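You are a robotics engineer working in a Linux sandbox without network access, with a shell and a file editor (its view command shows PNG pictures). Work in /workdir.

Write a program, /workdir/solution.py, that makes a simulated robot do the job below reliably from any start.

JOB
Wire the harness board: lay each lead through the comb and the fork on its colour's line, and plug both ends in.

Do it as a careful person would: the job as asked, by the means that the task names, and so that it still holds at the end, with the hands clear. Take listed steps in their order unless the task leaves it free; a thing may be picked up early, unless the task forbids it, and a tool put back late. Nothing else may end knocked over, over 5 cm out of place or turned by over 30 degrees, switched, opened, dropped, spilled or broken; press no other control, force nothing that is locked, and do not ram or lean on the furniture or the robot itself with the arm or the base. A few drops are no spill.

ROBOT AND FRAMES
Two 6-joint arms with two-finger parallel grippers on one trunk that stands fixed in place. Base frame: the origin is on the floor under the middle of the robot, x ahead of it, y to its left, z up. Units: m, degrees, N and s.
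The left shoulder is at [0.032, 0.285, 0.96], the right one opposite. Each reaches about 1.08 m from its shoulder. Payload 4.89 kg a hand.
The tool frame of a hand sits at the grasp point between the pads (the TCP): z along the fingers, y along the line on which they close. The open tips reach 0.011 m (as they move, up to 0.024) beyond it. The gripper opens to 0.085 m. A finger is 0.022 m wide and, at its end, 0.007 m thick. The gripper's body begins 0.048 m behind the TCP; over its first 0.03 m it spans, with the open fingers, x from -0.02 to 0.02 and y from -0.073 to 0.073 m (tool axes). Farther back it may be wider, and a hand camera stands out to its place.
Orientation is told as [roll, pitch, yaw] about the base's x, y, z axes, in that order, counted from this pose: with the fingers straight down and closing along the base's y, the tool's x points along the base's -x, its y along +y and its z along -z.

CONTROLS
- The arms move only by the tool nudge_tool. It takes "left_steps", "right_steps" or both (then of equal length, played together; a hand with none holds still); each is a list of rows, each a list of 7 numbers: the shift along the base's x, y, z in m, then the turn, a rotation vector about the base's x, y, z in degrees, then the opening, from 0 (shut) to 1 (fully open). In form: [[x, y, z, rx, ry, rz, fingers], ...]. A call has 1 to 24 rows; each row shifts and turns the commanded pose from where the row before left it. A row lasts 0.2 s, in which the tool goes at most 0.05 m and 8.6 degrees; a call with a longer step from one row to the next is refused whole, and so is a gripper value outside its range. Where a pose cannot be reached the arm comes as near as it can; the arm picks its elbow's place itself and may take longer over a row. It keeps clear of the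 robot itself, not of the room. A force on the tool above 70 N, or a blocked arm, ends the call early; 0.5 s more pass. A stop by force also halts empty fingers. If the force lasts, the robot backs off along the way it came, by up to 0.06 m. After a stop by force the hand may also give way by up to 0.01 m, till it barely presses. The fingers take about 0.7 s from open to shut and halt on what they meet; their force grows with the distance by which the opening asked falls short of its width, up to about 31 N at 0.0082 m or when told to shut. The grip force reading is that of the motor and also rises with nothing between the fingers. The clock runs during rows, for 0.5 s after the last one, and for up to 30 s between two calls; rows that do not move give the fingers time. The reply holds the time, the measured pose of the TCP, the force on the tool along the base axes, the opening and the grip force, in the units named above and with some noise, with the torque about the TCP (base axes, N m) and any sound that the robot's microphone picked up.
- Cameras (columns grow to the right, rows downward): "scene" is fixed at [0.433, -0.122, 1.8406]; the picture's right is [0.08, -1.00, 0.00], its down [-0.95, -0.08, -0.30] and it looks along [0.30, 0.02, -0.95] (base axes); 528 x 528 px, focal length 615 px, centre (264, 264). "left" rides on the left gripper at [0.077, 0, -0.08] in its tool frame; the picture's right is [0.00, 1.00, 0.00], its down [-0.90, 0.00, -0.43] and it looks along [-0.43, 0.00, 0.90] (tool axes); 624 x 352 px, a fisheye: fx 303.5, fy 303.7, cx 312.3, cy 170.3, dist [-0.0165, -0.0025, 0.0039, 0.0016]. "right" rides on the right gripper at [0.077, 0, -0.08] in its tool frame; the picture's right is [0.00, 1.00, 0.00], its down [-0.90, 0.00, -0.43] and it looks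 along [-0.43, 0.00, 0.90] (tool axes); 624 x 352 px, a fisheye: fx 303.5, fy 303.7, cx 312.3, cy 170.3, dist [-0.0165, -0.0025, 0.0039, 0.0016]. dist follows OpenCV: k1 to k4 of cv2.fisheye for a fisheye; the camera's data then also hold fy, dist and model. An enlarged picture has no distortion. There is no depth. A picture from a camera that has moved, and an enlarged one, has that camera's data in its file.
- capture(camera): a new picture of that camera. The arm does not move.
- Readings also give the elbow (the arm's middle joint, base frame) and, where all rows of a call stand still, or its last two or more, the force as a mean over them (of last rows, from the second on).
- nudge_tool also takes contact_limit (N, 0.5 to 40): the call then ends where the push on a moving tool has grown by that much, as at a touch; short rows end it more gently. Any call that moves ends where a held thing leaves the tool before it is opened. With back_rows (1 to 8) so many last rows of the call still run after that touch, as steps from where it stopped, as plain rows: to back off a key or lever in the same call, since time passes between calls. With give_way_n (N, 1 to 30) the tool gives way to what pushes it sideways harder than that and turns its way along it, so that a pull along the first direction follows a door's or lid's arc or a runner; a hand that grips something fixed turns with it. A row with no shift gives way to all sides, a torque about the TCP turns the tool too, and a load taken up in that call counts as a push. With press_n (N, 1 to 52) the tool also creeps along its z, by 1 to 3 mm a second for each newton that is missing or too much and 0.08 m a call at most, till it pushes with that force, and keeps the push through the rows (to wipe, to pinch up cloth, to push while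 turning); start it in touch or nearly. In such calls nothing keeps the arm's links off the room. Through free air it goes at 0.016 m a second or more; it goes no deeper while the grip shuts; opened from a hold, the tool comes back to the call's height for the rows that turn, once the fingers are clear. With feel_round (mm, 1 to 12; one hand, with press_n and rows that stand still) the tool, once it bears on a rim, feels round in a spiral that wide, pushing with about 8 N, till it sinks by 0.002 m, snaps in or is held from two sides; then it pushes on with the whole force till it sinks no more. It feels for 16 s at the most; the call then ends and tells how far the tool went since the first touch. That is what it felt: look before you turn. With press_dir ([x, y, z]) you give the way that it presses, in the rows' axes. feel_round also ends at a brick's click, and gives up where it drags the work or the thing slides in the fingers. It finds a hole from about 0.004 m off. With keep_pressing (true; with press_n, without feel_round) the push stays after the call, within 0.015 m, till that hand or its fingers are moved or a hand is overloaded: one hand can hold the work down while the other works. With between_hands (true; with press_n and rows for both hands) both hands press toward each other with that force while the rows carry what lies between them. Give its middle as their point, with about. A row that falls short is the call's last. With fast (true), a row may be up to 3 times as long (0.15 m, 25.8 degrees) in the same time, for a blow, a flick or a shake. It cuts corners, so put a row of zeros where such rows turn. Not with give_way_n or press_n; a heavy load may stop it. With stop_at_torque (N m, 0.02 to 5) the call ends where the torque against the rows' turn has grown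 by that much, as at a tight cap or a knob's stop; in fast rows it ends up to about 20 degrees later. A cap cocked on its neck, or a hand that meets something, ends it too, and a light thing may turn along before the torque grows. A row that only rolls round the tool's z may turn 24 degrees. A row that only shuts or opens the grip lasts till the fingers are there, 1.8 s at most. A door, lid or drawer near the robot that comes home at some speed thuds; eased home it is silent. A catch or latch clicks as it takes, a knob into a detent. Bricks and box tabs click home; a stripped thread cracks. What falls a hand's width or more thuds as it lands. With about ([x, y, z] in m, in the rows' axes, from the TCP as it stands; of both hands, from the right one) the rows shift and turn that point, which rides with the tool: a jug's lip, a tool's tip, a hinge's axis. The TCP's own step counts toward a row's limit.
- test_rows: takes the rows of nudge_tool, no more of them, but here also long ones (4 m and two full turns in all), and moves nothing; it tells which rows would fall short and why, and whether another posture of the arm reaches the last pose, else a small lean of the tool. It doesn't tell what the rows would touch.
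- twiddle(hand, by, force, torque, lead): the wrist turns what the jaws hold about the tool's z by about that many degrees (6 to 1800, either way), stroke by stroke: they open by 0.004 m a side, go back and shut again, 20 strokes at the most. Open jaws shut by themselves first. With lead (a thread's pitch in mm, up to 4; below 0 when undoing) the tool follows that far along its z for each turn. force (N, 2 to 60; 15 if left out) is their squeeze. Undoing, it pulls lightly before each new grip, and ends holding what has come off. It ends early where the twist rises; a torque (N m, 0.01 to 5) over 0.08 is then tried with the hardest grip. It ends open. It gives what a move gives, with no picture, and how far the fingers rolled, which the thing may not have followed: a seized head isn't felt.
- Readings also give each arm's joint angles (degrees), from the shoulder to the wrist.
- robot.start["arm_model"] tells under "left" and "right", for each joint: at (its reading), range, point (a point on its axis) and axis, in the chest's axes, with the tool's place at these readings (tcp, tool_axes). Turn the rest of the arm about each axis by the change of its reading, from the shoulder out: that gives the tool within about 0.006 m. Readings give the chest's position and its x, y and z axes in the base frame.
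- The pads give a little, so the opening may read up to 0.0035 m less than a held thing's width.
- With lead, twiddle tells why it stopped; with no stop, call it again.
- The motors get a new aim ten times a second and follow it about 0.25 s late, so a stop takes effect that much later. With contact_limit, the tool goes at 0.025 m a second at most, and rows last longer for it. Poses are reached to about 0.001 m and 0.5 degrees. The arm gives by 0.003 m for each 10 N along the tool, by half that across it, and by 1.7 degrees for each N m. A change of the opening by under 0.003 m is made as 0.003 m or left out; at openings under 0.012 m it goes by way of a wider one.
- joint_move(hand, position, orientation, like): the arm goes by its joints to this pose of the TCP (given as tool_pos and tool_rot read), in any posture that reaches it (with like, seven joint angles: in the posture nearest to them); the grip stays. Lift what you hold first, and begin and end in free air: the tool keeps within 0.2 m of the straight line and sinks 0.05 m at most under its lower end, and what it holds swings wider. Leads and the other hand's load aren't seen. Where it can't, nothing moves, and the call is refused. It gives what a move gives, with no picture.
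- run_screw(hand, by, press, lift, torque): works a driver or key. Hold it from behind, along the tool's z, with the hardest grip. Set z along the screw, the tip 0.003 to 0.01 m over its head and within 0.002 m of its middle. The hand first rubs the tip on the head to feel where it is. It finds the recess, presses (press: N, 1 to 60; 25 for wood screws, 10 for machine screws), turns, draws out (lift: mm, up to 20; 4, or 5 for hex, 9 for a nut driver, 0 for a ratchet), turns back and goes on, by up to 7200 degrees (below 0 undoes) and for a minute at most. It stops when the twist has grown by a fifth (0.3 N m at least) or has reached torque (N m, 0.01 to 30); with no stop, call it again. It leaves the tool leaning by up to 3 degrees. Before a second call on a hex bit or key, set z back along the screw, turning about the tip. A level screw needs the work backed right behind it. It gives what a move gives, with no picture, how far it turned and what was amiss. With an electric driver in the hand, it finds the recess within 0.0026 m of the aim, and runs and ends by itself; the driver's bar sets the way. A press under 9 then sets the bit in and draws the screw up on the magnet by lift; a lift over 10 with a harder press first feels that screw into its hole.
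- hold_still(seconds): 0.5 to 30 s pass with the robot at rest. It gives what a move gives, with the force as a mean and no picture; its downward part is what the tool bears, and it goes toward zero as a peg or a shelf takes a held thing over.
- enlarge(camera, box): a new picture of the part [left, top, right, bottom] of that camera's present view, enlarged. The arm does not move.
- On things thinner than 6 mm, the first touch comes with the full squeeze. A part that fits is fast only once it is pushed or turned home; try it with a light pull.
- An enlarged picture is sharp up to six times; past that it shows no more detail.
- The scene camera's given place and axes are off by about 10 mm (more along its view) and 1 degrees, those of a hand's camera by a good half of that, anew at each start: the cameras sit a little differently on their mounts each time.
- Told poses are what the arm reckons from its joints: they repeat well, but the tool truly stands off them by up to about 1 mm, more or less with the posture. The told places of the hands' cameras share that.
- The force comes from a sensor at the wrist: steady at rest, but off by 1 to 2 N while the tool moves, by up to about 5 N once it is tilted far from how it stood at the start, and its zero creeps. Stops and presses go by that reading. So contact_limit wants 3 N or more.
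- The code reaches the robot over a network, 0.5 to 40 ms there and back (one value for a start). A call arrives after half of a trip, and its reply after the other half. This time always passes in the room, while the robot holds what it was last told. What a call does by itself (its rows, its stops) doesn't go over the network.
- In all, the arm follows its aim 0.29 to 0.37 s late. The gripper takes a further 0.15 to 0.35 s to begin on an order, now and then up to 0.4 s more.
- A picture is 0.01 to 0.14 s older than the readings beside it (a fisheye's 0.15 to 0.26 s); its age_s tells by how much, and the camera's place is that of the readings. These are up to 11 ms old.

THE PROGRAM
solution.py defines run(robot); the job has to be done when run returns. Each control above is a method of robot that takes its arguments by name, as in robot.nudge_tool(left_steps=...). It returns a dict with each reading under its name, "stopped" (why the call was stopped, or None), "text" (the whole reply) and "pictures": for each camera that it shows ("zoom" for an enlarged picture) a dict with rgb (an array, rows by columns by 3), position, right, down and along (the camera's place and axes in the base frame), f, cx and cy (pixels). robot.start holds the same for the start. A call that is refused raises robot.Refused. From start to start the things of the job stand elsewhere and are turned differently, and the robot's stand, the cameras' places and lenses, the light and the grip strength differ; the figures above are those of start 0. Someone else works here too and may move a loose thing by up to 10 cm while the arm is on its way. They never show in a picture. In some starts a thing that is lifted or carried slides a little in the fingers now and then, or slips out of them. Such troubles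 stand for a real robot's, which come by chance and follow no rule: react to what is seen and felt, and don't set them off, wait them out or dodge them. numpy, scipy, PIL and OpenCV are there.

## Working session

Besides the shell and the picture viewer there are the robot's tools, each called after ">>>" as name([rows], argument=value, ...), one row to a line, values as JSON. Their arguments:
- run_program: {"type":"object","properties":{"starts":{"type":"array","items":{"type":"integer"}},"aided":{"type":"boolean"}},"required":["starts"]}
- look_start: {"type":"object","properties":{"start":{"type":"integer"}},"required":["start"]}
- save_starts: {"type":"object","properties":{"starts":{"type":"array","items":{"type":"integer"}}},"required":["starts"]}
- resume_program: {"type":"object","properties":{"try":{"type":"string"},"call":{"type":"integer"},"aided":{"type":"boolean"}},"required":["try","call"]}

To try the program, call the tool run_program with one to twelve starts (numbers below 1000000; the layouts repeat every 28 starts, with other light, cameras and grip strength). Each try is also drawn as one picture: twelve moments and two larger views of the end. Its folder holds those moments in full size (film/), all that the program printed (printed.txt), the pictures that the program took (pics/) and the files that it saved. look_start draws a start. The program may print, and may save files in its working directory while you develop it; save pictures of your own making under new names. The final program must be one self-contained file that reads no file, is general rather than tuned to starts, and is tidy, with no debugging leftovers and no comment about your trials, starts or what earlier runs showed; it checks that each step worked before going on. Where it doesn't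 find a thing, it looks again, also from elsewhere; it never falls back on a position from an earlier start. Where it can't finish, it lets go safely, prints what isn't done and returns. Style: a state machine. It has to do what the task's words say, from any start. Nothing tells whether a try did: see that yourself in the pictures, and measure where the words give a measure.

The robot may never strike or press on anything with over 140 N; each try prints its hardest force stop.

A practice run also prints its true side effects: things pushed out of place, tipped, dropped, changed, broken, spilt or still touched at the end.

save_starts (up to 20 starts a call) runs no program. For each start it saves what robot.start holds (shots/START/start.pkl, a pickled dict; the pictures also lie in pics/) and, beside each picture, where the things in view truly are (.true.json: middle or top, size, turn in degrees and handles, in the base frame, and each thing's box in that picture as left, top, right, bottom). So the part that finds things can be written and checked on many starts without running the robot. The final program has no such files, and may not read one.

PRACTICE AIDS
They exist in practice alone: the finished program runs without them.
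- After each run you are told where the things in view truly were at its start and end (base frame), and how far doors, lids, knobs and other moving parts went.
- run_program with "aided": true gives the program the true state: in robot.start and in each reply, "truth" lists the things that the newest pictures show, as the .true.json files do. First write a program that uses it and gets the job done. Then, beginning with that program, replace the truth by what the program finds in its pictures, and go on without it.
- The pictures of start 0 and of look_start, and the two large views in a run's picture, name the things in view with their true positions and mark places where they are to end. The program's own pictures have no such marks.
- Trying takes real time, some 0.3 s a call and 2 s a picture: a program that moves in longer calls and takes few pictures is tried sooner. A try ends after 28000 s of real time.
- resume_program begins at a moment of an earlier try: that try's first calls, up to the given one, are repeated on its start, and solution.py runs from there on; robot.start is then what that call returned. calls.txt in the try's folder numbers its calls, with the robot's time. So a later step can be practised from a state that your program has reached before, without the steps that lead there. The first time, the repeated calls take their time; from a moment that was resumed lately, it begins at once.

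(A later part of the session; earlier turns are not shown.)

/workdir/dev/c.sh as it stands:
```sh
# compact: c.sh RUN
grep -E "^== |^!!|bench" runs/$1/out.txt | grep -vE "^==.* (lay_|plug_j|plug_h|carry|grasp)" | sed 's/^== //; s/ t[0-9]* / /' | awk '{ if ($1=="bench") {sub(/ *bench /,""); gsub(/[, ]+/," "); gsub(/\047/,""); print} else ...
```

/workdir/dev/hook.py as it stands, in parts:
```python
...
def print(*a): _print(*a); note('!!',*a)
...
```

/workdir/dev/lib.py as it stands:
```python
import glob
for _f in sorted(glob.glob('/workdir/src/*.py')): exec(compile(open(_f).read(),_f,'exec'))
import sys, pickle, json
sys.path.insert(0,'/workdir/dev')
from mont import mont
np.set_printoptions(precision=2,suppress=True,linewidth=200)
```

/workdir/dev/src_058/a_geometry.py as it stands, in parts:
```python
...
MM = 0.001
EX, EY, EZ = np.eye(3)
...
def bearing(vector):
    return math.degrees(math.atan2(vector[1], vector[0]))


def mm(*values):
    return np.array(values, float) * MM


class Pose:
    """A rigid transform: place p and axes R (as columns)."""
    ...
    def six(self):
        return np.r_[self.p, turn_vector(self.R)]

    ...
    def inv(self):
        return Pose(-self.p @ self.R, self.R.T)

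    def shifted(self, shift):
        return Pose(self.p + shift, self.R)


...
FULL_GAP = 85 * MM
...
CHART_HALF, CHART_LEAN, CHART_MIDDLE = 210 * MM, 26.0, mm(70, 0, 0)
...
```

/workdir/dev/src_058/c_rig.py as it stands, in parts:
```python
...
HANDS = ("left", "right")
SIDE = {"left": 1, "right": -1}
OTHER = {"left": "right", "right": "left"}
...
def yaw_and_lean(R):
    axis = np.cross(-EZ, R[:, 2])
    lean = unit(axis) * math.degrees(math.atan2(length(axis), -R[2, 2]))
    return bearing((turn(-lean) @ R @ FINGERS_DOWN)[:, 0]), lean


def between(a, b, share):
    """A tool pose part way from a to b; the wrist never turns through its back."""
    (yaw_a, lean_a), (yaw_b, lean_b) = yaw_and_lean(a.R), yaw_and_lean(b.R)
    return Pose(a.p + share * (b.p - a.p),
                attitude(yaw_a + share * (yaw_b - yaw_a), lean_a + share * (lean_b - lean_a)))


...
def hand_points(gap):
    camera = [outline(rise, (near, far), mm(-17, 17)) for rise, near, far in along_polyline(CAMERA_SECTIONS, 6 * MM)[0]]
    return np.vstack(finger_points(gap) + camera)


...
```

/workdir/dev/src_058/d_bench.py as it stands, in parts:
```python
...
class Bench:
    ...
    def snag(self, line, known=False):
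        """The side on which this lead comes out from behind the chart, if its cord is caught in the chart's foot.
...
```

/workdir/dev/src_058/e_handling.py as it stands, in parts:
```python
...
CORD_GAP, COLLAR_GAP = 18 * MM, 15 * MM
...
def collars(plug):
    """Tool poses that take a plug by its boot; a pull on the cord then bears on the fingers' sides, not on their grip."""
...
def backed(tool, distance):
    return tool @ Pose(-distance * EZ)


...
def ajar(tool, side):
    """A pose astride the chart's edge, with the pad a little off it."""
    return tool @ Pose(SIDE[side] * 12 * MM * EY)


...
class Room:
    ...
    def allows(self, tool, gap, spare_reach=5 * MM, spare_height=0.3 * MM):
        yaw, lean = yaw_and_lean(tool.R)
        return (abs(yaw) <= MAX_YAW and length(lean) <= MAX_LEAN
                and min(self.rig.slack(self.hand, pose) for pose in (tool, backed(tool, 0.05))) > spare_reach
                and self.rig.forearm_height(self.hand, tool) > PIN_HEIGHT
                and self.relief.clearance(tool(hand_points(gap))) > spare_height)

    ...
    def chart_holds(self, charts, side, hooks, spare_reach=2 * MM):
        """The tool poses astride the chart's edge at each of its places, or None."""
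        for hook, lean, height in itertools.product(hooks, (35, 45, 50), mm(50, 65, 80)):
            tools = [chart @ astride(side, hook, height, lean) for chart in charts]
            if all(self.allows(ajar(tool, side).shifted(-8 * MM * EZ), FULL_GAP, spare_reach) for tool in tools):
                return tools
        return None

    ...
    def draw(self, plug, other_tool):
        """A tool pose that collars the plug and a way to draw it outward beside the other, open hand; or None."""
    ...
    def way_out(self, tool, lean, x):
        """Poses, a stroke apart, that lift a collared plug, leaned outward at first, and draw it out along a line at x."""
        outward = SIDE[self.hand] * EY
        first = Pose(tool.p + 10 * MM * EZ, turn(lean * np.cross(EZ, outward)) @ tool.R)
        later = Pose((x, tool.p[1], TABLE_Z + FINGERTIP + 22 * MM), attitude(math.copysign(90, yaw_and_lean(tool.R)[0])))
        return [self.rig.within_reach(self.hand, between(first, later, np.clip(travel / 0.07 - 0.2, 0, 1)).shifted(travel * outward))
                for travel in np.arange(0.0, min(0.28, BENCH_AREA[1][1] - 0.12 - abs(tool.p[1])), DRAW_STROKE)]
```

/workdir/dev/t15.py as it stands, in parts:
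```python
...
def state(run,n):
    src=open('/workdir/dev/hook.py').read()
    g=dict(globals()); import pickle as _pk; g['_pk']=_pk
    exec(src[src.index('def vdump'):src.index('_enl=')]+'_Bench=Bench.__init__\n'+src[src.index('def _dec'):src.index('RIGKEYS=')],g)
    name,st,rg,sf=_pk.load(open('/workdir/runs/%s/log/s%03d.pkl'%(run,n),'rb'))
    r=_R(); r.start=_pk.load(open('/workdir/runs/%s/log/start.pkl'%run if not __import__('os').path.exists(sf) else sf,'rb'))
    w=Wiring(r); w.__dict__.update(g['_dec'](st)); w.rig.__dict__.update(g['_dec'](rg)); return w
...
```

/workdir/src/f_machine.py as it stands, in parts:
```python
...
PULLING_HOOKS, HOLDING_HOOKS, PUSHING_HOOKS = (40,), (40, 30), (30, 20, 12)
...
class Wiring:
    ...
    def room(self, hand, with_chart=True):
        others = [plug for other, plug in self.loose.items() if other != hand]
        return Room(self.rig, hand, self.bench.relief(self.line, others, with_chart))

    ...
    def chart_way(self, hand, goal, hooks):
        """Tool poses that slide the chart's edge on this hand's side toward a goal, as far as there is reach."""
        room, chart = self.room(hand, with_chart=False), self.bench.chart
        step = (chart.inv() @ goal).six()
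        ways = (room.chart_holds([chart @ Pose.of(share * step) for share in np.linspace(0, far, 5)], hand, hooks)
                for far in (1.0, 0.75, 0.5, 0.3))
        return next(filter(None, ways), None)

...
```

```bash
cd /workdir; cat > dev/t73.py <<'E'
exec(open('/workdir/dev/t15.py').read())
np.set_printoptions(precision=0,suppress=True,linewidth=200)
def body(gap):
    rings=[np.array([(r*math.cos(a),r*math.sin(a),z) for a in np.radians(np.arange(0,360,15))]) for z,r in ((-0.07,0.04),(-0.09,0.042),(-0.11,0.042),(-0.13,0.042),(-0.15,0.042),(-0.17,0.045),(-0.2,0.05),(-0.23,0.055))]
    return np.vstack([hand_points(gap)]+rings)
for run,n,tag in (('059_start3',283,'ok'),('059_start31',286,'ok'),('059_start227',286,'HIT'),('059_start227',306,'ok'),('059_start255',296,'ok'),('059_start283',327,'HIT'),('059_start283',347,'ok'),('059_start229',227,'ok'),('055_start3',278,'loop'),('055_start227',267,'loop')):
    w=state(run,n); hand=w.bench.snag(w.line,True)
    plug=w.loose[hand]; room=w.room(hand); far=w.room(OTHER[hand],with_chart=False)
    stops=far.chart_holds([w.bench.chart],hand,HOLDING_HOOKS)
    if not stops: print(run,n,'no stop'); continue
    d=room.draw(plug,stops[0]); stop=stops[0]
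    print(run,n,tag,hand,(plug.p*1e3).round(),round(bearing(plug.R[:,1])),'stop',(stop.p*1e3).round(),yaw_and_lean(stop.R))
    if not d: continue
    tool,way=d
    print('    hold',yaw_and_lean(tool.R),'first',yaw_and_lean(way[0].R))
    ready=backed(ajar(stop,hand),70*MM); farp=backed(ready,50*MM).shifted(40*MM*EZ)
    here=w.rig.tool(OTHER[hand]); clear=Pose((min(here.p[0], farp.p[0]), here.p[1], max(here.p[2], farp.p[2])), here.R)
    path=[between(a,b,s) for a,b in ((clear,farp),(farp,ready),(ready,ajar(stop,hand))) for s in (0.6,0.8,0.9,1.0)]
    for pts in (hand_points,body):
        T=KDTree(way[0](pts(COLLAR_GAP)))
        print('    ',np.array([T.query(p(pts(FULL_GAP)))[0].min()*1e3 for p in path]))
E
python3 dev/t73.py; grep -A22 "== n286" runs/059_start227/out.txt | cut -c1-200
```

```text
059_start3 283 ok left [122. 147.  -4.] 94 stop [133.  39.  41.] (-11.521684891994807, array([ -7., -34.,   0.]))
    hold (94.32018703297382, array([-30.,  -2.,   0.])) first (94.84142697479832, array([-54.,  -3.,   0.]))
     [209. 120.  75.  32.  10.   6.   4.   2.   3.   7.   7.   2.]
     [209. 120.  75.  32.  10.   6.   4.   2.   3.   3.   5.   2.]
059_start31 286 ok left [117. 140.  -4.] 95 stop [132.  33.  41.] (-10.238076532378583, array([ -6., -34.,   0.]))
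    hold (94.69436634937796, array([-30.,  -2.,   0.])) first (95.26063656060036, array([-54.,  -3.,   0.]))
     [231. 129.  79.  31.   9.   6.   4.   1.   3.   7.   7.   3.]
     [231. 129.  79.  31.   9.   6.   4.   1.   3.   3.   5.   3.]
059_start227 286 HIT left [121. 145.  -4.] 94 stop [135.  37.  41.] (-11.146809810579636, array([ -7., -34.,   0.]))
    hold (89.75691489170221, array([-29., -17.,   0.])) first (91.60608215877656, array([-41., -17.,   0.]))
     [160.  70.  30.   1.   2.   1.   1.   2.   6.   4.   2.   2.]
     [160.  70.  30.   1.   2.   1.   1.   2.   5.   3.   2.   2.]
059_start227 306 ok left [114. 147.  -4.] 104 stop [136.  40.  41.] (-11.511328280980536, array([ -7., -34.,   0.]))
    hold (105.7384950708273, array([-31.,  -0.,   0.])) first (105.74082068813492, array([-43.,  -0.,   0.]))
     [211. 122.  76.  32.  17.  13.   9.   6.   2.   3.   3.   3.]
     [211. 122.  76.  32.  17.  13.   9.   6.   2.   3.   3.   3.]
059_start255 296 ok left [122. 139.  -4.] 95 stop [143.  29.  41.] (-10.068488159492203, array([ -6., -34.,   0.]))
    hold (94.89664559670793, array([-30.,  -3.,   0.])) first (95.48724712044063, array([-54.,  -3.,   0.]))
     [207. 120.  76.  32.   8.   3.   2.   2.   3.   7.   7.   2.]
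     [207. 120.  76.  32.   8.   3.   2.   2.   3.   4.   7.   2.]
059_start283 327 HIT left [126. 151.  -4.] 93 stop [137.  44.  41.] (-11.746588281649212, array([ -7., -34.,   0.]))
    hold (88.97567314101566, array([-29., -16.,   0.])) first (90.78066868695097, array([-41., -17.,   0.]))
     [145.  62.  26.   2.   1.   2.   1.   2.   7.   4.   1.   2.]
     [145.  62.  26.   2.   1.   2.   1.   2.   5.   3.   1.   2.]
059_start283 347 ok left [117. 155.  -5.] 99 stop [138.  48.  41.] (-12.247965107951757, array([ -7., -34.,   0.]))
    hold (99.00103171000144, array([-30.,  -5.,   0.])) first (100.08294615553552, array([-54.,  -5.,   0.]))
     [195. 110.  68.  28.   6.   2.   1.   1.   3.   6.   7.   4.]
     [195. 110.  68.  28.   6.   2.   1.   1.   3.   2.   5.   4.]
059_start229 227 ok right [ 164. -190.   -4.] -82 stop [136. -50.  26.] (6.503106993288366, array([  4., -35.,   0.]))
    hold (-82.41691575687747, array([20.,  3., -0.])) first (-82.41691575687747, array([20.,  3., -0.]))
     [202. 112.  70.  40.  30.  32.  32.  32.  10.   8.   5.   4.]
     [202. 112.  70.  40.  30.  32.  32.  32.  10.   8.   5.   4.]
055_start3 278 loop left [123. 151.  -5.] 94 stop [138.  44.  41.] (-11.466373708782024, array([ -7., -34.,   0.]))
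    hold (94.25651092933418, array([-30.,  -2.,   0.])) first (94.77008513644665, array([-54.,  -2.,   0.]))
     [208. 119.  74.  30.   7.   4.   4.   1.   3.   7.   6.   3.]
     [208. 119.  74.  30.   7.   4.   4.   1.   3.   3.   6.   3.]
055_start227 267 loop left [121. 144.  -4.] 94 stop [137.  37.  41.] (-11.134401085558213, array([ -7., -34.,   0.]))
    hold (94.43396251360969, array([-30.,  -2.,   0.])) first (94.96889756084657, array([-54.,  -3.,   0.]))
     [212. 119.  74.  30.   7.   4.   4.   1.   3.   6.   6.   3.]
     [212. 119.  74.  30.   7.   4.   4.   1.   3.   3.   6.   3.]
== n286 t437 unsnag red
== n286 t437 draw_out red
       mv n287 l [111.3 132.9  32.1] err [-0.2 -0.1  0.5] F [-0.7  0.9  0.3] gap 15.2
       mv n288 l [116.3 124.8  16.9] err [-0.2  0.5  0.3] F [-0.8  0.8 -0.1] gap 15.2
       mv n289 l [116.4 124.8  16.9] err [ 0.1 -0.  -0. ] F [-0.9  1.2 -0.4] gap 7.4
       mv n290 l [116.1 124.1  26.4] err [-0.1 -0.7 -1. ] F [-1.3  1.6 -0.4] gap 7.4
      TEXT clock: 451.1
left_tool_pos: [0.9445, 0.0783, 0.7681]
left_tool_rot: [-17.6, 40.9, 85.7]
left_wrist_force: [8.7, 6.4, -20.1]
left_wrist_torque: [-0.33, 0.58, 0.06]
left_finger_gap: 0.0066
left_grip_force: 35.4
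left_joint angles: [3.6, 70.7, 0.0, 49.3, 142.3, 51.1, 103.8]
left_elbow: [0.4599, 0.388, 1.1]
right_tool_pos: [0.9229, 0.0126, 0.8762]
right_tool_rot: [4.8, -35.3, -12.2]
right_wrist_force: 
       mv n291 r [ 95.   61.2 124. ] err [-3.2  4.3 25.4] F [-14.7  -4.2  34.9] gap 85.4
!! red: the right hand fell short
== n291 t451 recover red
       mv n292 l [113.5 131.3  16.2] err [-0.2 -3.3 -8.3] F [ 15.6  -1.3 -34.3] gap 6.6
       mv n293 l [114.  131.5  17. ] err [0.5 0.2 0.8] F [ 17.2  -1.9 -33. ] gap 25.4
     n294 stopped in row 3 (right hand): the force on the tool passed its limit at 80 N (the reading | None
```

```bash
cd /workdir; python3 - <<'E'
s=open('dev/t73.py').read()
s=s.replace("for pts in (hand_points,body):\n        T=KDTree(way[0](pts(COLLAR_GAP)))\n        print('    ',np.array([T.query(p(pts(FULL_GAP)))[0].min()*1e3 for p in path]))",
"""for pts in (hand_points,body):
        T=KDTree(way[0](pts(COLLAR_GAP))); P=np.clip(pts(FULL_GAP),(-1,-0.075,-1),(1,0.075,0.011))
        print('    ',np.array([T.query(p(P))[0].min()*1e3 for p in path]))
    P=np.clip(hand_points(FULL_GAP),(-1,-0.075,-1),(1,0.075,0.011))
    fence=KDTree(np.vstack([p(P) for p in [stop]+[backed(ajar(stop,hand),d) for d in mm(0,20,40,60,80)]+[between(ready,farp,s) for s in (0.33,0.66,1)]]))
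    holds=[t for t in collars(plug) if room.allows(t,COLLAR_GAP)]
    res=[]
    for lean,t in itertools.product((0,12,24),holds):
        f=room.way_out(t,lean,0.11)[0]
        if room.allows(f,COLLAR_GAP): res.append((round(fence.query(f(hand_points(COLLAR_GAP)))[0].min()*1e3),round(yaw_and_lean(f.R)[0]),yaw_and_lean(f.R)[1][:2].round().tolist()))
    print('    ',sorted(res,reverse=True)[:8])""")
open('dev/t73.py','w').write(s)
E
python3 dev/t73.py
```

```text
059_start3 283 ok left [122. 147.  -4.] 94 stop [133.  39.  41.] (-11.521684891994807, array([ -7., -34.,   0.]))
    hold (94.32018703297382, array([-30.,  -2.,   0.])) first (94.84142697479832, array([-54.,  -3.,   0.]))
     [210. 123.  79.  36.  10.   8.   6.   5.  13.  12.   8.   4.]
     [210. 123.  79.  36.  10.   8.   6.   5.  13.  12.   8.   4.]
     [(4, 95, [-54.0, -3.0]), (4, -85, [-54.0, -3.0]), (3, -85, [-33.0, -9.0]), (3, -85, [-43.0, -10.0]), (3, -86, [-31.0, -9.0]), (3, -87, [-41.0, -10.0]), (2, 95, [-21.0, -17.0]), (2, 95, [-42.0, -2.0])]
059_start31 286 ok left [117. 140.  -4.] 95 stop [132.  33.  41.] (-10.238076532378583, array([ -6., -34.,   0.]))
    hold (94.69436634937796, array([-30.,  -2.,   0.])) first (95.26063656060036, array([-54.,  -3.,   0.]))
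     [234. 134.  84.  35.   9.   8.   5.   5.  12.  13.   7.   3.]
     [234. 134.  84.  35.   9.   8.   5.   5.  12.  13.   7.   3.]
     [(4, -86, [-41.0, -10.0]), (3, 95, [-54.0, -3.0]), (3, -84, [-33.0, -9.0]), (2, 95, [-21.0, -9.0]), (2, 95, [-42.0, -3.0]), (2, 94, [-9.0, -9.0]), (2, 93, [-9.0, -17.0]), (2, 93, [-29.0, -10.0])]
059_start227 286 HIT left [121. 145.  -4.] 94 stop [135.  37.  41.] (-11.146809810579636, array([ -7., -34.,   0.]))
    hold (89.75691489170221, array([-29., -17.,   0.])) first (91.60608215877656, array([-41., -17.,   0.]))
     [162.  73.  31.   2.   2.   1.   1.   2.  10.   5.   2.   3.]
     [162.  73.  31.   2.   2.   1.   1.   2.   5.   5.   2.   3.]
     [(3, 95, [-54.0, -2.0]), (3, -85, [-43.0, -10.0]), (3, -85, [-54.0, -2.0]), (3, -87, [-41.0, -10.0]), (2, 97, [-22.0, -16.0]), (2, 95, [-43.0, -10.0]), (2, 94, [-21.0, -9.0]), (2, 94, [-42.0, -2.0])]
059_start227 306 ok left [114. 147.  -4.] 104 stop [136.  40.  41.] (-11.511328280980536, array([ -7., -34.,   0.]))
    hold (105.7384950708273, array([-31.,  -0.,   0.])) first (105.74082068813492, array([-43.,  -0.,   0.]))
     [216. 127.  82.  39.  17.  13.   9.   6.   2.   6.   6.   3.]
     [216. 127.  82.  39.  17.  13.   9.   6.   2.   6.   6.   3.]
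     [(4, 106, [-55.0, -0.0]), (4, 105, [-53.0, -8.0]), (3, 106, [-43.0, -0.0]), (3, -74, [-29.0, -19.0]), (2, 107, [-20.0, -16.0]), (2, 105, [-32.0, -2.0]), (2, 105, [-43.0, -5.0]), (2, 105, [-51.0, -16.0])]
059_start255 296 ok left [122. 139.  -4.] 95 stop [143.  29.  41.] (-10.068488159492203, array([ -6., -34.,   0.]))
    hold (94.89664559670793, array([-30.,  -3.,   0.])) first (95.48724712044063, array([-54.,  -3.,   0.]))
     [210. 122.  79.  35.  10.   8.   7.   7.  15.  12.   7.   4.]
     [210. 122.  79.  35.  10.   8.   7.   7.  15.  12.   7.   4.]
     [(4, 95, [-54.0, -3.0]), (4, -85, [-54.0, -3.0]), (3, 95, [-53.0, -11.0]), (3, -84, [-43.0, -10.0]), (3, -85, [-42.0, -3.0]), (3, -86, [-41.0, -10.0]), (2, 98, [-22.0, -16.0]), (2, 96, [-42.0, -18.0])]
059_start283 327 HIT left [126. 151.  -4.] 93 stop [137.  44.  41.] (-11.746588281649212, array([ -7., -34.,   0.]))
    hold (88.97567314101566, array([-29., -16.,   0.])) first (90.78066868695097, array([-41., -17.,   0.]))
     [149.  66.  28.   2.   1.   1.   1.   1.   9.   6.   1.   2.]
     [149.  66.  28.   2.   1.   1.   1.   1.   5.   5.   1.   2.]
     [(3, 94, [-54.0, -2.0]), (3, -86, [-33.0, -9.0]), (3, -86, [-43.0, -10.0]), (3, -86, [-54.0, -2.0]), (3, -87, [-31.0, -9.0]), (3, -87, [-53.0, -10.0]), (3, -88, [-42.0, -9.0]), (2, 94, [-21.0, -17.0])]
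059_start283 347 ok left [117. 155.  -5.] 99 stop [138.  48.  41.] (-12.247965107951757, array([ -7., -34.,   0.]))
    hold (99.00103171000144, array([-30.,  -5.,   0.])) first (100.08294615553552, array([-54.,  -5.,   0.]))
     [197. 114.  72.  32.   6.   4.   3.   2.  13.  12.   7.   4.]
     [197. 114.  72.  32.   6.   4.   3.   2.  13.  12.   7.   4.]
     [(4, -80, [-54.0, -5.0]), (3, 100, [-54.0, -5.0]), (3, -80, [-32.0, -10.0]), (2, 99, [-19.0, -18.0]), (2, 99, [-20.0, -3.0]), (2, 99, [-51.0, -21.0]), (2, -80, [-44.0, -3.0]), (2, -81, [-19.0, -18.0])]
059_start229 227 ok right [ 164. -190.   -4.] -82 stop [136. -50.  26.] (6.503106993288366, array([  4., -35.,   0.]))
    hold (-82.41691575687747, array([20.,  3., -0.])) first (-82.41691575687747, array([20.,  3., -0.]))
     [204. 116.  76.  47.  32.  32.  32.  32.  26.  26.  24.  24.]
     [204. 116.  76.  47.  32.  32.  32.  32.  26.  26.  24.  24.]
     [(29, 102, [32.0, -10.0]), (28, 100, [31.0, -3.0]), (27, 98, [30.0, 4.0]), (27, -82, [30.0, 4.0]), (26, 101, [44.0, -11.0]), (26, 99, [34.0, -13.0]), (26, 98, [42.0, 4.0]), (26, 98, [34.0, 1.0])]
055_start3 278 loop left [123. 151.  -5.] 94 stop [138.  44.  41.] (-11.466373708782024, array([ -7., -34.,   0.]))
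    hold (94.25651092933418, array([-30.,  -2.,   0.])) first (94.77008513644665, array([-54.,  -2.,   0.]))
     [210. 122.  78.  34.   7.   6.   4.   4.  12.  13.   6.   3.]
     [210. 122.  78.  34.   7.   6.   4.   4.  12.  13.   6.   3.]
     [(3, 95, [-54.0, -2.0]), (3, -85, [-42.0, -2.0]), (3, -85, [-54.0, -2.0]), (2, 98, [-22.0, -16.0]), (2, 94, [-9.0, -9.0]), (2, 93, [-9.0, -17.0]), (2, 93, [-19.0, -9.0]), (2, -82, [-22.0, -16.0])]
055_start227 267 loop left [121. 144.  -4.] 94 stop [137.  37.  41.] (-11.134401085558213, array([ -7., -34.,   0.]))
    hold (94.43396251360969, array([-30.,  -2.,   0.])) first (94.96889756084657, array([-54.,  -3.,   0.]))
     [214. 123.  78.  34.   7.   6.   4.   4.  12.  13.   6.   3.]
     [214. 123.  78.  34.   7.   6.   4.   4.  12.  13.   6.   3.]
     [(3, 95, [-54.0, -3.0]), (3, -85, [-42.0, -2.0]), (3, -85, [-54.0, -3.0]), (2, 98, [-22.0, -16.0]), (2, 93, [-9.0, -17.0]), (2, 93, [-19.0, -9.0]), (2, -82, [-22.0, -16.0]), (2, -83, [-32.0, -17.0])]
```

```bash
cd /workdir; python3 - <<'E'
s=open('dev/t73.py').read()
s=s.replace("res.append((round(fence.query(f(hand_points(COLLAR_GAP)))[0].min()*1e3),","res.append((-int((fence.query(f(hand_points(COLLAR_GAP)))[0]<0.010).sum()),")
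s=s.replace("print('    ',sorted(res,reverse=True)[:8])","print('    ',sorted(res,reverse=True)[:7]); print('     noflip',sorted([r for r in res if r[1]*SIDE[hand]>0],reverse=True)[:5]); print('     chosen',(fence.query(way[0](hand_points(COLLAR_GAP)))[0]<0.010).sum())")
s=s.replace("for pts in (hand_points,body):","for pts in ():")
open('dev/t73.py','w').write(s)
E
python3 dev/t73.py
```

```text
059_start3 283 ok left [122. 147.  -4.] 94 stop [133.  39.  41.] (-11.521684891994807, array([ -7., -34.,   0.]))
    hold (94.32018703297382, array([-30.,  -2.,   0.])) first (94.84142697479832, array([-54.,  -3.,   0.]))
     [(-15, -85, [-54.0, -3.0]), (-17, -85, [-42.0, -2.0]), (-24, 95, [-54.0, -3.0]), (-26, -87, [-41.0, -10.0]), (-29, -85, [-43.0, -10.0]), (-38, -86, [-30.0, -2.0]), (-41, -85, [-33.0, -9.0])]
     noflip [(-24, 95, [-54.0, -3.0]), (-57, 94, [-53.0, -11.0]), (-60, 94, [-9.0, -9.0]), (-65, 96, [-10.0, -16.0]), (-65, 93, [-9.0, -17.0])]
     chosen 24
059_start31 286 ok left [117. 140.  -4.] 95 stop [132.  33.  41.] (-10.238076532378583, array([ -6., -34.,   0.]))
    hold (94.69436634937796, array([-30.,  -2.,   0.])) first (95.26063656060036, array([-54.,  -3.,   0.]))
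     [(-18, -85, [-42.0, -3.0]), (-22, -86, [-41.0, -10.0]), (-26, 95, [-54.0, -3.0]), (-38, -85, [-30.0, -2.0]), (-41, -90, [-29.0, -17.0]), (-43, -86, [-31.0, -17.0]), (-44, -83, [-32.0, -17.0])]
     noflip [(-26, 95, [-54.0, -3.0]), (-57, 95, [-53.0, -11.0]), (-58, 94, [-9.0, -9.0]), (-61, 93, [-9.0, -17.0]), (-65, 96, [-10.0, -16.0])]
     chosen 26
059_start227 286 HIT left [121. 145.  -4.] 94 stop [135.  37.  41.] (-11.146809810579636, array([ -7., -34.,   0.]))
    hold (89.75691489170221, array([-29., -17.,   0.])) first (91.60608215877656, array([-41., -17.,   0.]))
     [(-13, -85, [-54.0, -2.0]), (-18, -86, [-42.0, -2.0]), (-24, -87, [-41.0, -10.0]), (-26, 95, [-54.0, -2.0]), (-28, -85, [-43.0, -10.0]), (-38, -86, [-30.0, -2.0]), (-40, -87, [-31.0, -17.0])]
     noflip [(-26, 95, [-54.0, -2.0]), (-61, 93, [-9.0, -17.0]), (-63, 96, [-11.0, -16.0]), (-63, 93, [-9.0, -9.0]), (-64, 94, [-53.0, -10.0])]
     chosen 212
059_start227 306 ok left [114. 147.  -4.] 104 stop [136.  40.  41.] (-11.511328280980536, array([ -7., -34.,   0.]))
    hold (105.7384950708273, array([-31.,  -0.,   0.])) first (105.74082068813492, array([-43.,  -0.,   0.]))
     [(-6, 106, [-55.0, -0.0]), (-20, 105, [-53.0, -8.0]), (-34, 106, [-43.0, -0.0]), (-34, -75, [-32.0, -2.0]), (-34, -76, [-31.0, -5.0]), (-34, -77, [-28.0, -20.0]), (-34, -81, [-26.0, -21.0])]
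     noflip [(-6, 106, [-55.0, -0.0]), (-20, 105, [-53.0, -8.0]), (-34, 106, [-43.0, -0.0]), (-51, 105, [-32.0, -2.0]), (-56, 105, [-43.0, -5.0])]
     chosen 34
059_start255 296 ok left [122. 139.  -4.] 95 stop [143.  29.  41.] (-10.068488159492203, array([ -6., -34.,   0.]))
    hold (94.89664559670793, array([-30.,  -3.,   0.])) first (95.48724712044063, array([-54.,  -3.,   0.]))
     [(-9, -85, [-54.0, -3.0]), (-13, -86, [-41.0, -10.0]), (-15, -84, [-43.0, -10.0]), (-16, -85, [-42.0, -3.0]), (-19, 95, [-54.0, -3.0]), (-31, -84, [-33.0, -9.0]), (-32, -83, [-32.0, -18.0])]
     noflip [(-19, 95, [-54.0, -3.0]), (-42, 95, [-53.0, -11.0]), (-48, 93, [-9.0, -17.0]), (-50, 97, [-10.0, -16.0]), (-54, 94, [-9.0, -9.0])]
     chosen 19
059_start283 327 HIT left [126. 151.  -4.] 93 stop [137.  44.  41.] (-11.746588281649212, array([ -7., -34.,   0.]))
    hold (88.97567314101566, array([-29., -16.,   0.])) first (90.78066868695097, array([-41., -17.,   0.]))
     [(-17, -86, [-54.0, -2.0]), (-18, -87, [-42.0, -2.0]), (-25, -87, [-53.0, -10.0]), (-28, 94, [-54.0, -2.0]), (-28, -88, [-42.0, -9.0]), (-30, -86, [-43.0, -10.0]), (-31, -89, [-41.0, -17.0])]
     noflip [(-28, 94, [-54.0, -2.0]), (-61, 93, [-10.0, -8.0]), (-65, 93, [-53.0, -10.0]), (-65, 92, [-9.0, -16.0]), (-66, 95, [-11.0, -16.0])]
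     chosen 219
059_start283 347 ok left [117. 155.  -5.] 99 stop [138.  48.  41.] (-12.247965107951757, array([ -7., -34.,   0.]))
    hold (99.00103171000144, array([-30.,  -5.,   0.])) first (100.08294615553552, array([-54.,  -5.,   0.]))
     [(-11, -80, [-54.0, -5.0]), (-16, -80, [-44.0, -3.0]), (-18, -80, [-42.0, -5.0]), (-33, 100, [-54.0, -5.0]), (-34, -79, [-31.0, -18.0]), (-35, -81, [-30.0, -5.0]), (-35, -81, [-32.0, -3.0])]
     noflip [(-33, 100, [-54.0, -5.0]), (-54, 101, [-9.0, -16.0]), (-57, 98, [-9.0, -9.0]), (-58, 98, [-8.0, -17.0]), (-62, 96, [-18.0, -18.0])]
     chosen 33
059_start229 227 ok right [ 164. -190.   -4.] -82 stop [136. -50.  26.] (6.503106993288366, array([  4., -35.,   0.]))
    hold (-82.41691575687747, array([20.,  3., -0.])) first (-82.41691575687747, array([20.,  3., -0.]))
     [(0, 102, [32.0, -10.0]), (0, 101, [44.0, -11.0]), (0, 100, [31.0, -3.0]), (0, 100, [22.0, -13.0]), (0, 99, [55.0, -4.0]), (0, 99, [43.0, -3.0]), (0, 99, [34.0, -13.0])]
     noflip [(0, -79, [44.0, -11.0]), (0, -80, [31.0, -3.0]), (0, -81, [55.0, -4.0]), (0, -81, [43.0, -3.0]), (0, -81, [21.0, -5.0])]
     chosen 0
055_start3 278 loop left [123. 151.  -5.] 94 stop [138.  44.  41.] (-11.466373708782024, array([ -7., -34.,   0.]))
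    hold (94.25651092933418, array([-30.,  -2.,   0.])) first (94.77008513644665, array([-54.,  -2.,   0.]))
     [(-15, -85, [-54.0, -2.0]), (-18, -85, [-42.0, -2.0]), (-24, -87, [-41.0, -10.0]), (-26, -85, [-43.0, -10.0]), (-32, 95, [-54.0, -2.0]), (-38, -86, [-30.0, -2.0]), (-39, -84, [-32.0, -17.0])]
     noflip [(-32, 95, [-54.0, -2.0]), (-59, 96, [-10.0, -16.0]), (-59, 93, [-9.0, -17.0]), (-62, 94, [-9.0, -9.0]), (-62, 94, [-53.0, -11.0])]
     chosen 32
055_start227 267 loop left [121. 144.  -4.] 94 stop [137.  37.  41.] (-11.134401085558213, array([ -7., -34.,   0.]))
    hold (94.43396251360969, array([-30.,  -2.,   0.])) first (94.96889756084657, array([-54.,  -3.,   0.]))
     [(-15, -85, [-54.0, -3.0]), (-18, -85, [-42.0, -2.0]), (-24, -87, [-41.0, -10.0]), (-26, -85, [-43.0, -10.0]), (-32, 95, [-54.0, -3.0]), (-39, -86, [-30.0, -2.0]), (-40, -83, [-32.0, -17.0])]
     noflip [(-32, 95, [-54.0, -3.0]), (-59, 93, [-9.0, -17.0]), (-60, 96, [-10.0, -16.0]), (-63, 94, [-9.0, -9.0]), (-64, 94, [-53.0, -11.0])]
     chosen 32
```

```bash
cd /workdir; for s in 31 3 255 283 229 257 285; do echo "### $s"; bash dev/c.sh 059_start$s 330 | sed 's/{[^}]*}//g' | tail -n +5 | cut -c1-260; done
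```

```text
### 31
n164 look blue| n166 fetch blue| n184 survey blue|  chart [228. 10. 1.1] [red]
n194 look blue| n238 survey blue|  chart [228. 10. 1.1] [red]
n248 look red| n250 unsnag red| n257 survey red|  chart [183.5 15. 16.6] [red]
n267 look red| n269 unsnag red| n269 slide_chart red| n274 survey red|  chart [ 208.5 -122. 29.8] [red]
n284 look red| n286 unsnag red| n286 draw_out red| !! red: the cord has not come out of the chart's foot| n318 recover red| n318 survey red|  chart [ 206.5 -125.5 30.3] [red]
n328 look red| n330 unsnag red| n330 draw_out red| !! red: something is in the fingers' way| n336 recover red| n342 survey red|  chart [ 215. -117.5 28. ] [red]
n352 look red| n354 unsnag red| n354 draw_out red| n380 survey red|  chart [ 209. -120.5 24. ] []
n390 slide_chart | n395 survey |  chart [243.5 -66. 11.8] []
n405 slide_chart | n409 survey |  chart [244.5 -64. 11.2] []
n419 look red| n422 relocate red| n429 look red| n431 survey red|  chart [244.5 -64. 11.2] []
n441 look red| n495 survey red|  chart [244.5 -64. 11.2] []
n505 inspect | !! All four leads are wired.| !! The wiring chart is not back in its place.| 
### 3
n163 look blue| n165 fetch blue| n183 survey blue|  chart [227.5 9.5 1.2] [red]
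n193 look blue| n235 survey blue|  chart [227.5 9.5 1.2] [red]
n245 look red| n247 unsnag red| n254 survey red|  chart [184. 12.5 15.9] [red]
n264 look red| n266 unsnag red| n266 slide_chart red| n271 survey red|  chart [ 206. -117.5 28.5] [red]
n281 look red| n283 unsnag red| n283 draw_out red| !! red: the cord has not come out of the chart's foot| n320 recover red| n323 survey red|  chart [ 190. -119.5 24.2] [red]
n333 look red| n337 unsnag red| n344 survey red|  chart [ 190. -117.5 23.8] [red]
n354 look red| n356 unsnag red| n356 draw_out red| n384 survey red|  chart [ 179.5 -120.5 17.5] []
n394 slide_chart | n399 survey |  chart [187.5 0.5 10.7] []
n409 slide_chart | n413 survey |  chart [214.5 4.5 5.4] []
n423 look red| n426 relocate red| n433 look red| n435 survey red|  chart [214.5 4.5 5.4] []
n445 look red| n497 survey red|  chart [214.5 4.5 5.4] []
n507 inspect | !! All four leads are wired.| 
### 255
n174 look blue| n176 fetch blue| n194 survey blue|  chart [227. 9. 0.8] [red]
n204 look blue| n248 survey blue|  chart [227. 9. 0.8] [red]
n258 look red| n260 unsnag red| n267 survey red|  chart [187.5 12.5 16.3] [red]
n277 look red| n279 unsnag red| n279 slide_chart red| n284 survey red|  chart [ 219.5 -125.5 29.9] [red]
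n294 look red| n296 unsnag red| n296 draw_out red| !! red: the cord has not come out of the chart's foot| n335 recover red| n338 survey red|  chart [ 194. -130. 21.1] []
n348 look red| n350 unsnag red| n350 draw_out red| n367 survey red|  chart [ 194.5 -130. 21. ] []
 chart [ 213. -179. 21.5] []
n390 slide_chart | n395 survey |  chart [ 235.5 -100. 9.3] []
 chart [236. -92. 8.6] []
n418 slide_chart | n423 survey |  chart [220.5 7.5 1.8] []
 chart [221.5 10.5 1.5] []
n446 look red| n449 relocate red| n456 look red| n458 survey red|  chart [220.5 8. 1.8] []
n468 look red| n470 fetch red| n486 survey red|  chart [220.5 8. 1.8] []
n496 look red| n499 relocate red| n506 look red| n508 survey red|  chart [220.5 8. 1.8] []
n518 look red| n562 survey red|  chart [220.5 8. 1.8] []
n572 inspect | !! All four leads are wired.| 
### 283
n153 look yellow| n195 survey yellow|  chart [228. 11. 0.5] [red]
n205 look blue| n207 fetch blue| n225 survey blue|  chart [228. 11. 0.5] [red]
n235 look blue| n279 survey blue|  chart [227.5 11.5 0.4] [red]
n289 look red| n291 unsnag red| n298 survey red|  chart [187. 16. 15.5] [red]
n308 look red| n310 unsnag red| n310 slide_chart red| n315 survey red|  chart [ 209. -112.5 28.3] [red]
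n325 look red| n327 unsnag red| n327 draw_out red| !! red: the right hand fell short| n332 recover red| n335 survey red|  chart [ 208.5 -109.5 27.8] [red]
n345 look red| n347 unsnag red| n347 draw_out red| !! red: the cord has not come out of the chart's foot| n386 recover red| n389 survey red|  chart [ 175.5 -112. 17.4] []
 chart [ 174.5 -114. 17.2] []
n412 look red| n414 unsnag red| n414 draw_out red| n431 survey red|  chart [ 175.5 -112. 17.4] []
 chart [ 174.5 -116.5 17.7] []
n454 slide_chart | n459 survey |  chart [185.5 6. 10.4] []
 chart [186. 1.5 10.4] []
n482 slide_chart | n486 survey |  chart [215.5 8. 4.5] []
 chart [214.5 5.5 4.8] []
n509 look red| n512 relocate red| n519 look red| n521 survey red|  chart [215.5 8. 4.5] []
n531 look red| n586 survey red|  chart [215.5 8. 4.5] []
n596 inspect | !! All four leads are wired.| 
### 229
n189 look blue| n191 unsnag blue| n198 survey blue|  chart [222.5 -2.5 -20.7] [blue]
n208 look blue| n210 unsnag blue| n210 slide_chart blue| n215 survey blue|  chart [228.5 95.5 -33.5] [blue]
n225 look blue| n227 unsnag blue| n227 draw_out blue| n253 survey blue|  chart [237.5 83.5 -32.2] []
n263 slide_chart | n268 survey |  chart [270. 31. -17.2] []
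n278 look blue| n281 relocate blue| n288 look blue| n330 survey blue|  chart [270. 31. -17.2] []
n340 inspect | !! All four leads are wired.| 
### 257
n186 look blue| n188 unsnag blue| n195 survey blue|  chart [228. -5. -20.8] [blue]
n204 look blue| n206 unsnag blue| n206 slide_chart blue| n211 survey blue|  chart [228. 94.5 -33.7] [blue]
n220 look blue| n222 unsnag blue| n222 draw_out blue| n246 survey blue|  chart [228.5 91.5 -31.3] []
n255 slide_chart | n260 survey |  chart [260. 41. -16.4] []
n269 look blue| n272 relocate blue| n279 look blue| n323 survey blue|  chart [260. 41. -16.4] []
n332 inspect | !! All four leads are wired.| 
### 285
n184 look blue| n186 unsnag blue| n193 survey blue|  chart [223. 0.5 -20.8] [blue]
n202 look blue| n204 unsnag blue| n204 slide_chart blue| n209 survey blue|  chart [227. 97.5 -33.5] [blue]
n218 look blue| n220 unsnag blue| n220 draw_out blue| n244 survey blue|  chart [227.5 96. -30.1] []
n253 slide_chart | n258 survey |  chart [261. 45. -16.2] []
n267 slide_chart | n271 survey |  chart [261. 48.5 -15.9] []
n280 look blue| n283 relocate blue| n290 look blue| n332 survey blue|  chart [261. 48.5 -15.9] []
n341 inspect | !! All four leads are wired.| 
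```

```bash
cd /workdir; grep -A12 "slide_chart $" runs/059_start31/out.txt | cut -c1-200 | grep -v best_plug; grep -A9 "slide_chart $" runs/059_start285/out.txt | cut -c1-200;  grep -m1 bench runs/059_start285/out.txt; cat > dev/t74.py <<'E'
exec(open('/workdir/dev/t15.py').read())
np.set_printoptions(precision=0,suppress=True,linewidth=200)
for run,n in (('059_start31',390),('059_start31',405),('059_start31',419),('059_start285',253),('059_start285',267),('059_start285',280)):
    w=state(run,n); print(run,n,'home',w.chart_home.six()[[0,1,5]]*[1e3,1e3,1],'now',w.bench.chart.six()[[0,1,5]]*[1e3,1e3,1], 'pushed',[c*1e3 for c in w.pushed_corners])
    off=w.chart_home.inv()@w.bench.chart; print('   off',(off(CHART_MIDDLE)-CHART_MIDDLE)*1e3)
    for hand in HANDS:
        corner=off(SIDE[hand]*CHART_HALF*EY)
        way=w.chart_way(hand,w.chart_home,PUSHING_HOOKS)
        print('   ',hand,corner*1e3,'board',w.bench.chart(SIDE[hand]*CHART_HALF*EY)*1e3,way and [p.p*1e3 for p in (way[0],way[-1])],way and yaw_and_lean(way[0].R))
E
python3 dev/t74.py
```

```text
== n390 t620 slide_chart 
       mv n391 l [113.6  61.5 110.3] err [-0.8  0.3  0.5] F [ 0.2  0.6 -1.8] gap 85.1
       mv n392 l [164.9  57.9  60.2] err [ 1.2  1.9 -0.1] F [ 0.5  0.2 -1.8] gap 85.1
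       mv n394 l [248.5 180.   60.2] err [-0.7  0.3 -0.1] F [-1.3  0.2 -1.4] gap 85.1
       mv n395 l [209.6 214.5 150.5] err [-0.2 -0.5 -0.7] F [ 0.4  0.6 -2.1] gap 85.1
== n395 t643 survey 
       mv n396 l [-448.2  549.5  298.3] err [-0.1 -0.5 -0.4] F [0.  0.3 0. ] gap 39.9 r [-448.8 -450.2  299.2] err [-0.2 -0.2  0.5] F [-0.2  0.3  0.4] gap 40.3
   bench {'red': ([[127, 435, 84], [127, -40, -87]], 0.0)} chart [243.5 -66.   11.8] []
== n405 t648 slide_chart 
       mv n406 l [175.1 128.7  80.6] err [-0.3  0.1  0.8] F [ 0.2  0.6 -2. ] gap 84.8
       mv n407 l [223.7 114.5  30.4] err [1.3 1.4 0.1] F [ 0.2  0.3 -1.8] gap 84.8
       mv n408 l [234.6 179.5  30.8] err [0.  0.  0.5] F [-0.8  0.7 -1.9] gap 85.1
       mv n409 l [196.1 214.6 121. ] err [ 0.1 -0.2 -0.6] F [-0.4  0.4 -2.8] gap 84.8
== n409 t667 survey 
       mv n410 l [-448.   549.5  299.9] err [ 0.1 -0.5  1.2] F [-0.1  0.1 -0.5] gap 39.9 r [-448.8 -450.2  299.2] err [-0.2 -0.2  0.5] F [0.  0.2 0.6] gap 40.3
   bench {'red': ([[127, 435, 87], [127, -40, -87]], 0.0)} chart [244.5 -64.   11.2] []
== n419 t671 look red
       mv n420 l [125.9 436.2  79.9] err [-0.8  1.  -0.1] F [-0.6  0.  -0.8] gap 24.8 r [112.6 -45.4  78.5] err [-0.3 -0.3 -0.2] F [0.1 0.3 0.9] gap 24.4
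== n422 t677 relocate red
== n253 t370 slide_chart 
       mv n254 r [108.8 -67.2  87. ] err [-0.6  0.1  0.7] F [0.3 0.2 0.3] gap 85.0
       mv n255 r [150.1 -67.7  29.2] err [ 0.5 -0.3  0.2] F [ 0.2 -0.   0.6] gap 85.0
       mv n257 r [ 234.4 -151.1   28.3] err [ 0.2 -0.2 -0.7] F [-1.   0.9  1. ] gap 85.0
       mv n258 r [ 198.8 -174.7  127.5] err [0.2 0.1 0.1] F [-0.   0.  -0.1] gap 85.0
== n258 t392 survey 
       mv n259 l [-398.   550.4  299.3] err [-0.2  0.7  0.3] F [-0.2 -0.3 -0.1] gap 40.2 r [-398.9 -449.5  298.1] err [ 0.1  0.8 -0.9] F [ 0.4 -0.3  1. ] gap 40.2
   bench {'blue': ([[200, 233, 72], [129, -320, -87]], 0.0)} chart [261.   45.  -16.2] []
== n267 t395 slide_chart 
       mv n268 r [ 185.9 -141.7   87.6] err [0.1 0.3 1.3] F [-0.1  0.1 -0.1] gap 84.6
       mv n269 r [ 223.9 -132.5   29.5] err [-0.9 -0.1  0.5] F [-0.4  0.   0.1] gap 84.6
       mv n270 r [ 234.2 -151.3   29. ] err [ 0.  -0.4 -0. ] F [-0.5  1.1  0.7] gap 85.0
       mv n271 r [ 198.1 -174.9  128. ] err [-0.1 -0.2 -0. ] F [ 0.1 -0.  -0. ] gap 84.6
== n271 t412 survey 
       mv n272 l [-398.1  550.4  299.4] err [-0.3  0.7  0.4] F [-0.3 -0.2 -0.3] gap 40.2 r [-399.  -449.1  298.8] err [ 0.   1.2 -0.2] F [ 0.3 -0.5  0.5] gap 40.2
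   bench {'blue': ([[200, 233, 72], [129, -320, -87]], 0.0)} chart [261.   48.5 -15.9] []
== n280 t416 look blue
       mv n281 l [188.3 235.9  78.1] err [ 0.1  0.5 -1.1] F [-0.4  0.5 -0.5] gap 25.0 r [ 128.5 -320.8   79.2] err [-0.2 -0.4 -0.8] F [ 0.1 -0.4  0.6] gap 25.0
   bench {'red': ([[164, 222, 90], [166, -267, -90]], 0.0), 'blue': ([[202, 275, 96], [250, -285, -93]], 0.0), 'yellow': ([[100, 384, 93], [140, -181, -84]], 0.0), 'green': ([[-125, 349, 90], [-127, -142, -90]], 0.0)} chart [265.   16.5 -13.3] ['blue']
059_start31 390 home [228.  10.   1.] now [ 209. -120.   24.] pushed [array([-103.,   63.,    0.])]
   off [ -27. -103.    0.]
    left [-103.   63.    0.] board [123.  71. -12.] [array([162.,  44.,  60.]), array([249., 180.,  60.])] (-5.953847254979987, array([ -5., -45.,   0.]))
    right [  60. -323.    0.] board [ 295. -312.  -12.] None None
059_start31 405 home [228.  10.   1.] now [244. -66.  12.] pushed [array([-103.,   63.,    0.]), array([-25., 130.,   0.])]
   off [ 13. -63.   0.]
    left [-25. 130.   0.] board [201. 140. -12.] [array([219., 102.,  30.]), array([235., 179.,  30.])] (-18.231711067979347, array([-14., -43.,   0.]))
    right [  53. -283.    0.] board [ 286. -272.  -12.] None None
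059_start31 419 home [228.  10.   1.] now [245. -64.  11.] pushed [array([-103.,   63.,    0.]), array([-25., 130.,   0.])]
   off [ 14. -62.   0.]
    left [-22. 132.   0.] board [204. 142. -12.] [array([221., 104.,  30.]), array([235., 179.,  30.])] (-18.77110817846126, array([-14., -43.,   0.]))
    right [  52. -281.    0.] board [ 285. -270.  -12.] None None
059_start285 253 home [265.  17. -13.] now [228.  96. -30.] pushed [array([-116., -132.,    0.])]
   off [-58.  48.   0.]
    left [  6. 270.   0.] board [333. 278. -12.] None None
    right [-116. -132.    0.] board [122. -86. -12.] [array([150., -55.,  29.]), array([ 234., -151.,   29.])] (-0.13754586708490707, array([ -0., -35.,   0.]))
059_start285 267 home [265.  17. -13.] now [261.  45. -16.] pushed [array([-116., -132.,    0.]), array([ -21., -183.,    0.])]
   off [-11.  23.   0.]
    left [ -0. 237.   0.] board [319. 247. -12.] None None
    right [ -21. -183.    0.] board [ 203. -157.  -12.] [array([ 222., -121.,   29.]), array([ 234., -151.,   29.])] (13.827840984217442, array([  8., -34.,   0.]))
059_start285 280 home [265.  17. -13.] now [261.  49. -16.] pushed [array([-116., -132.,    0.]), array([ -21., -183.,    0.])]
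   off [-11.  27.   0.]
    left [ -2. 240.   0.] board [318. 250. -12.] None None
    right [ -21. -180.    0.] board [ 204. -153.  -12.] [array([ 223., -117.,   29.]), array([ 234., -151.,   29.])] (14.130117438567947, array([  9., -34.,   0.]))
```

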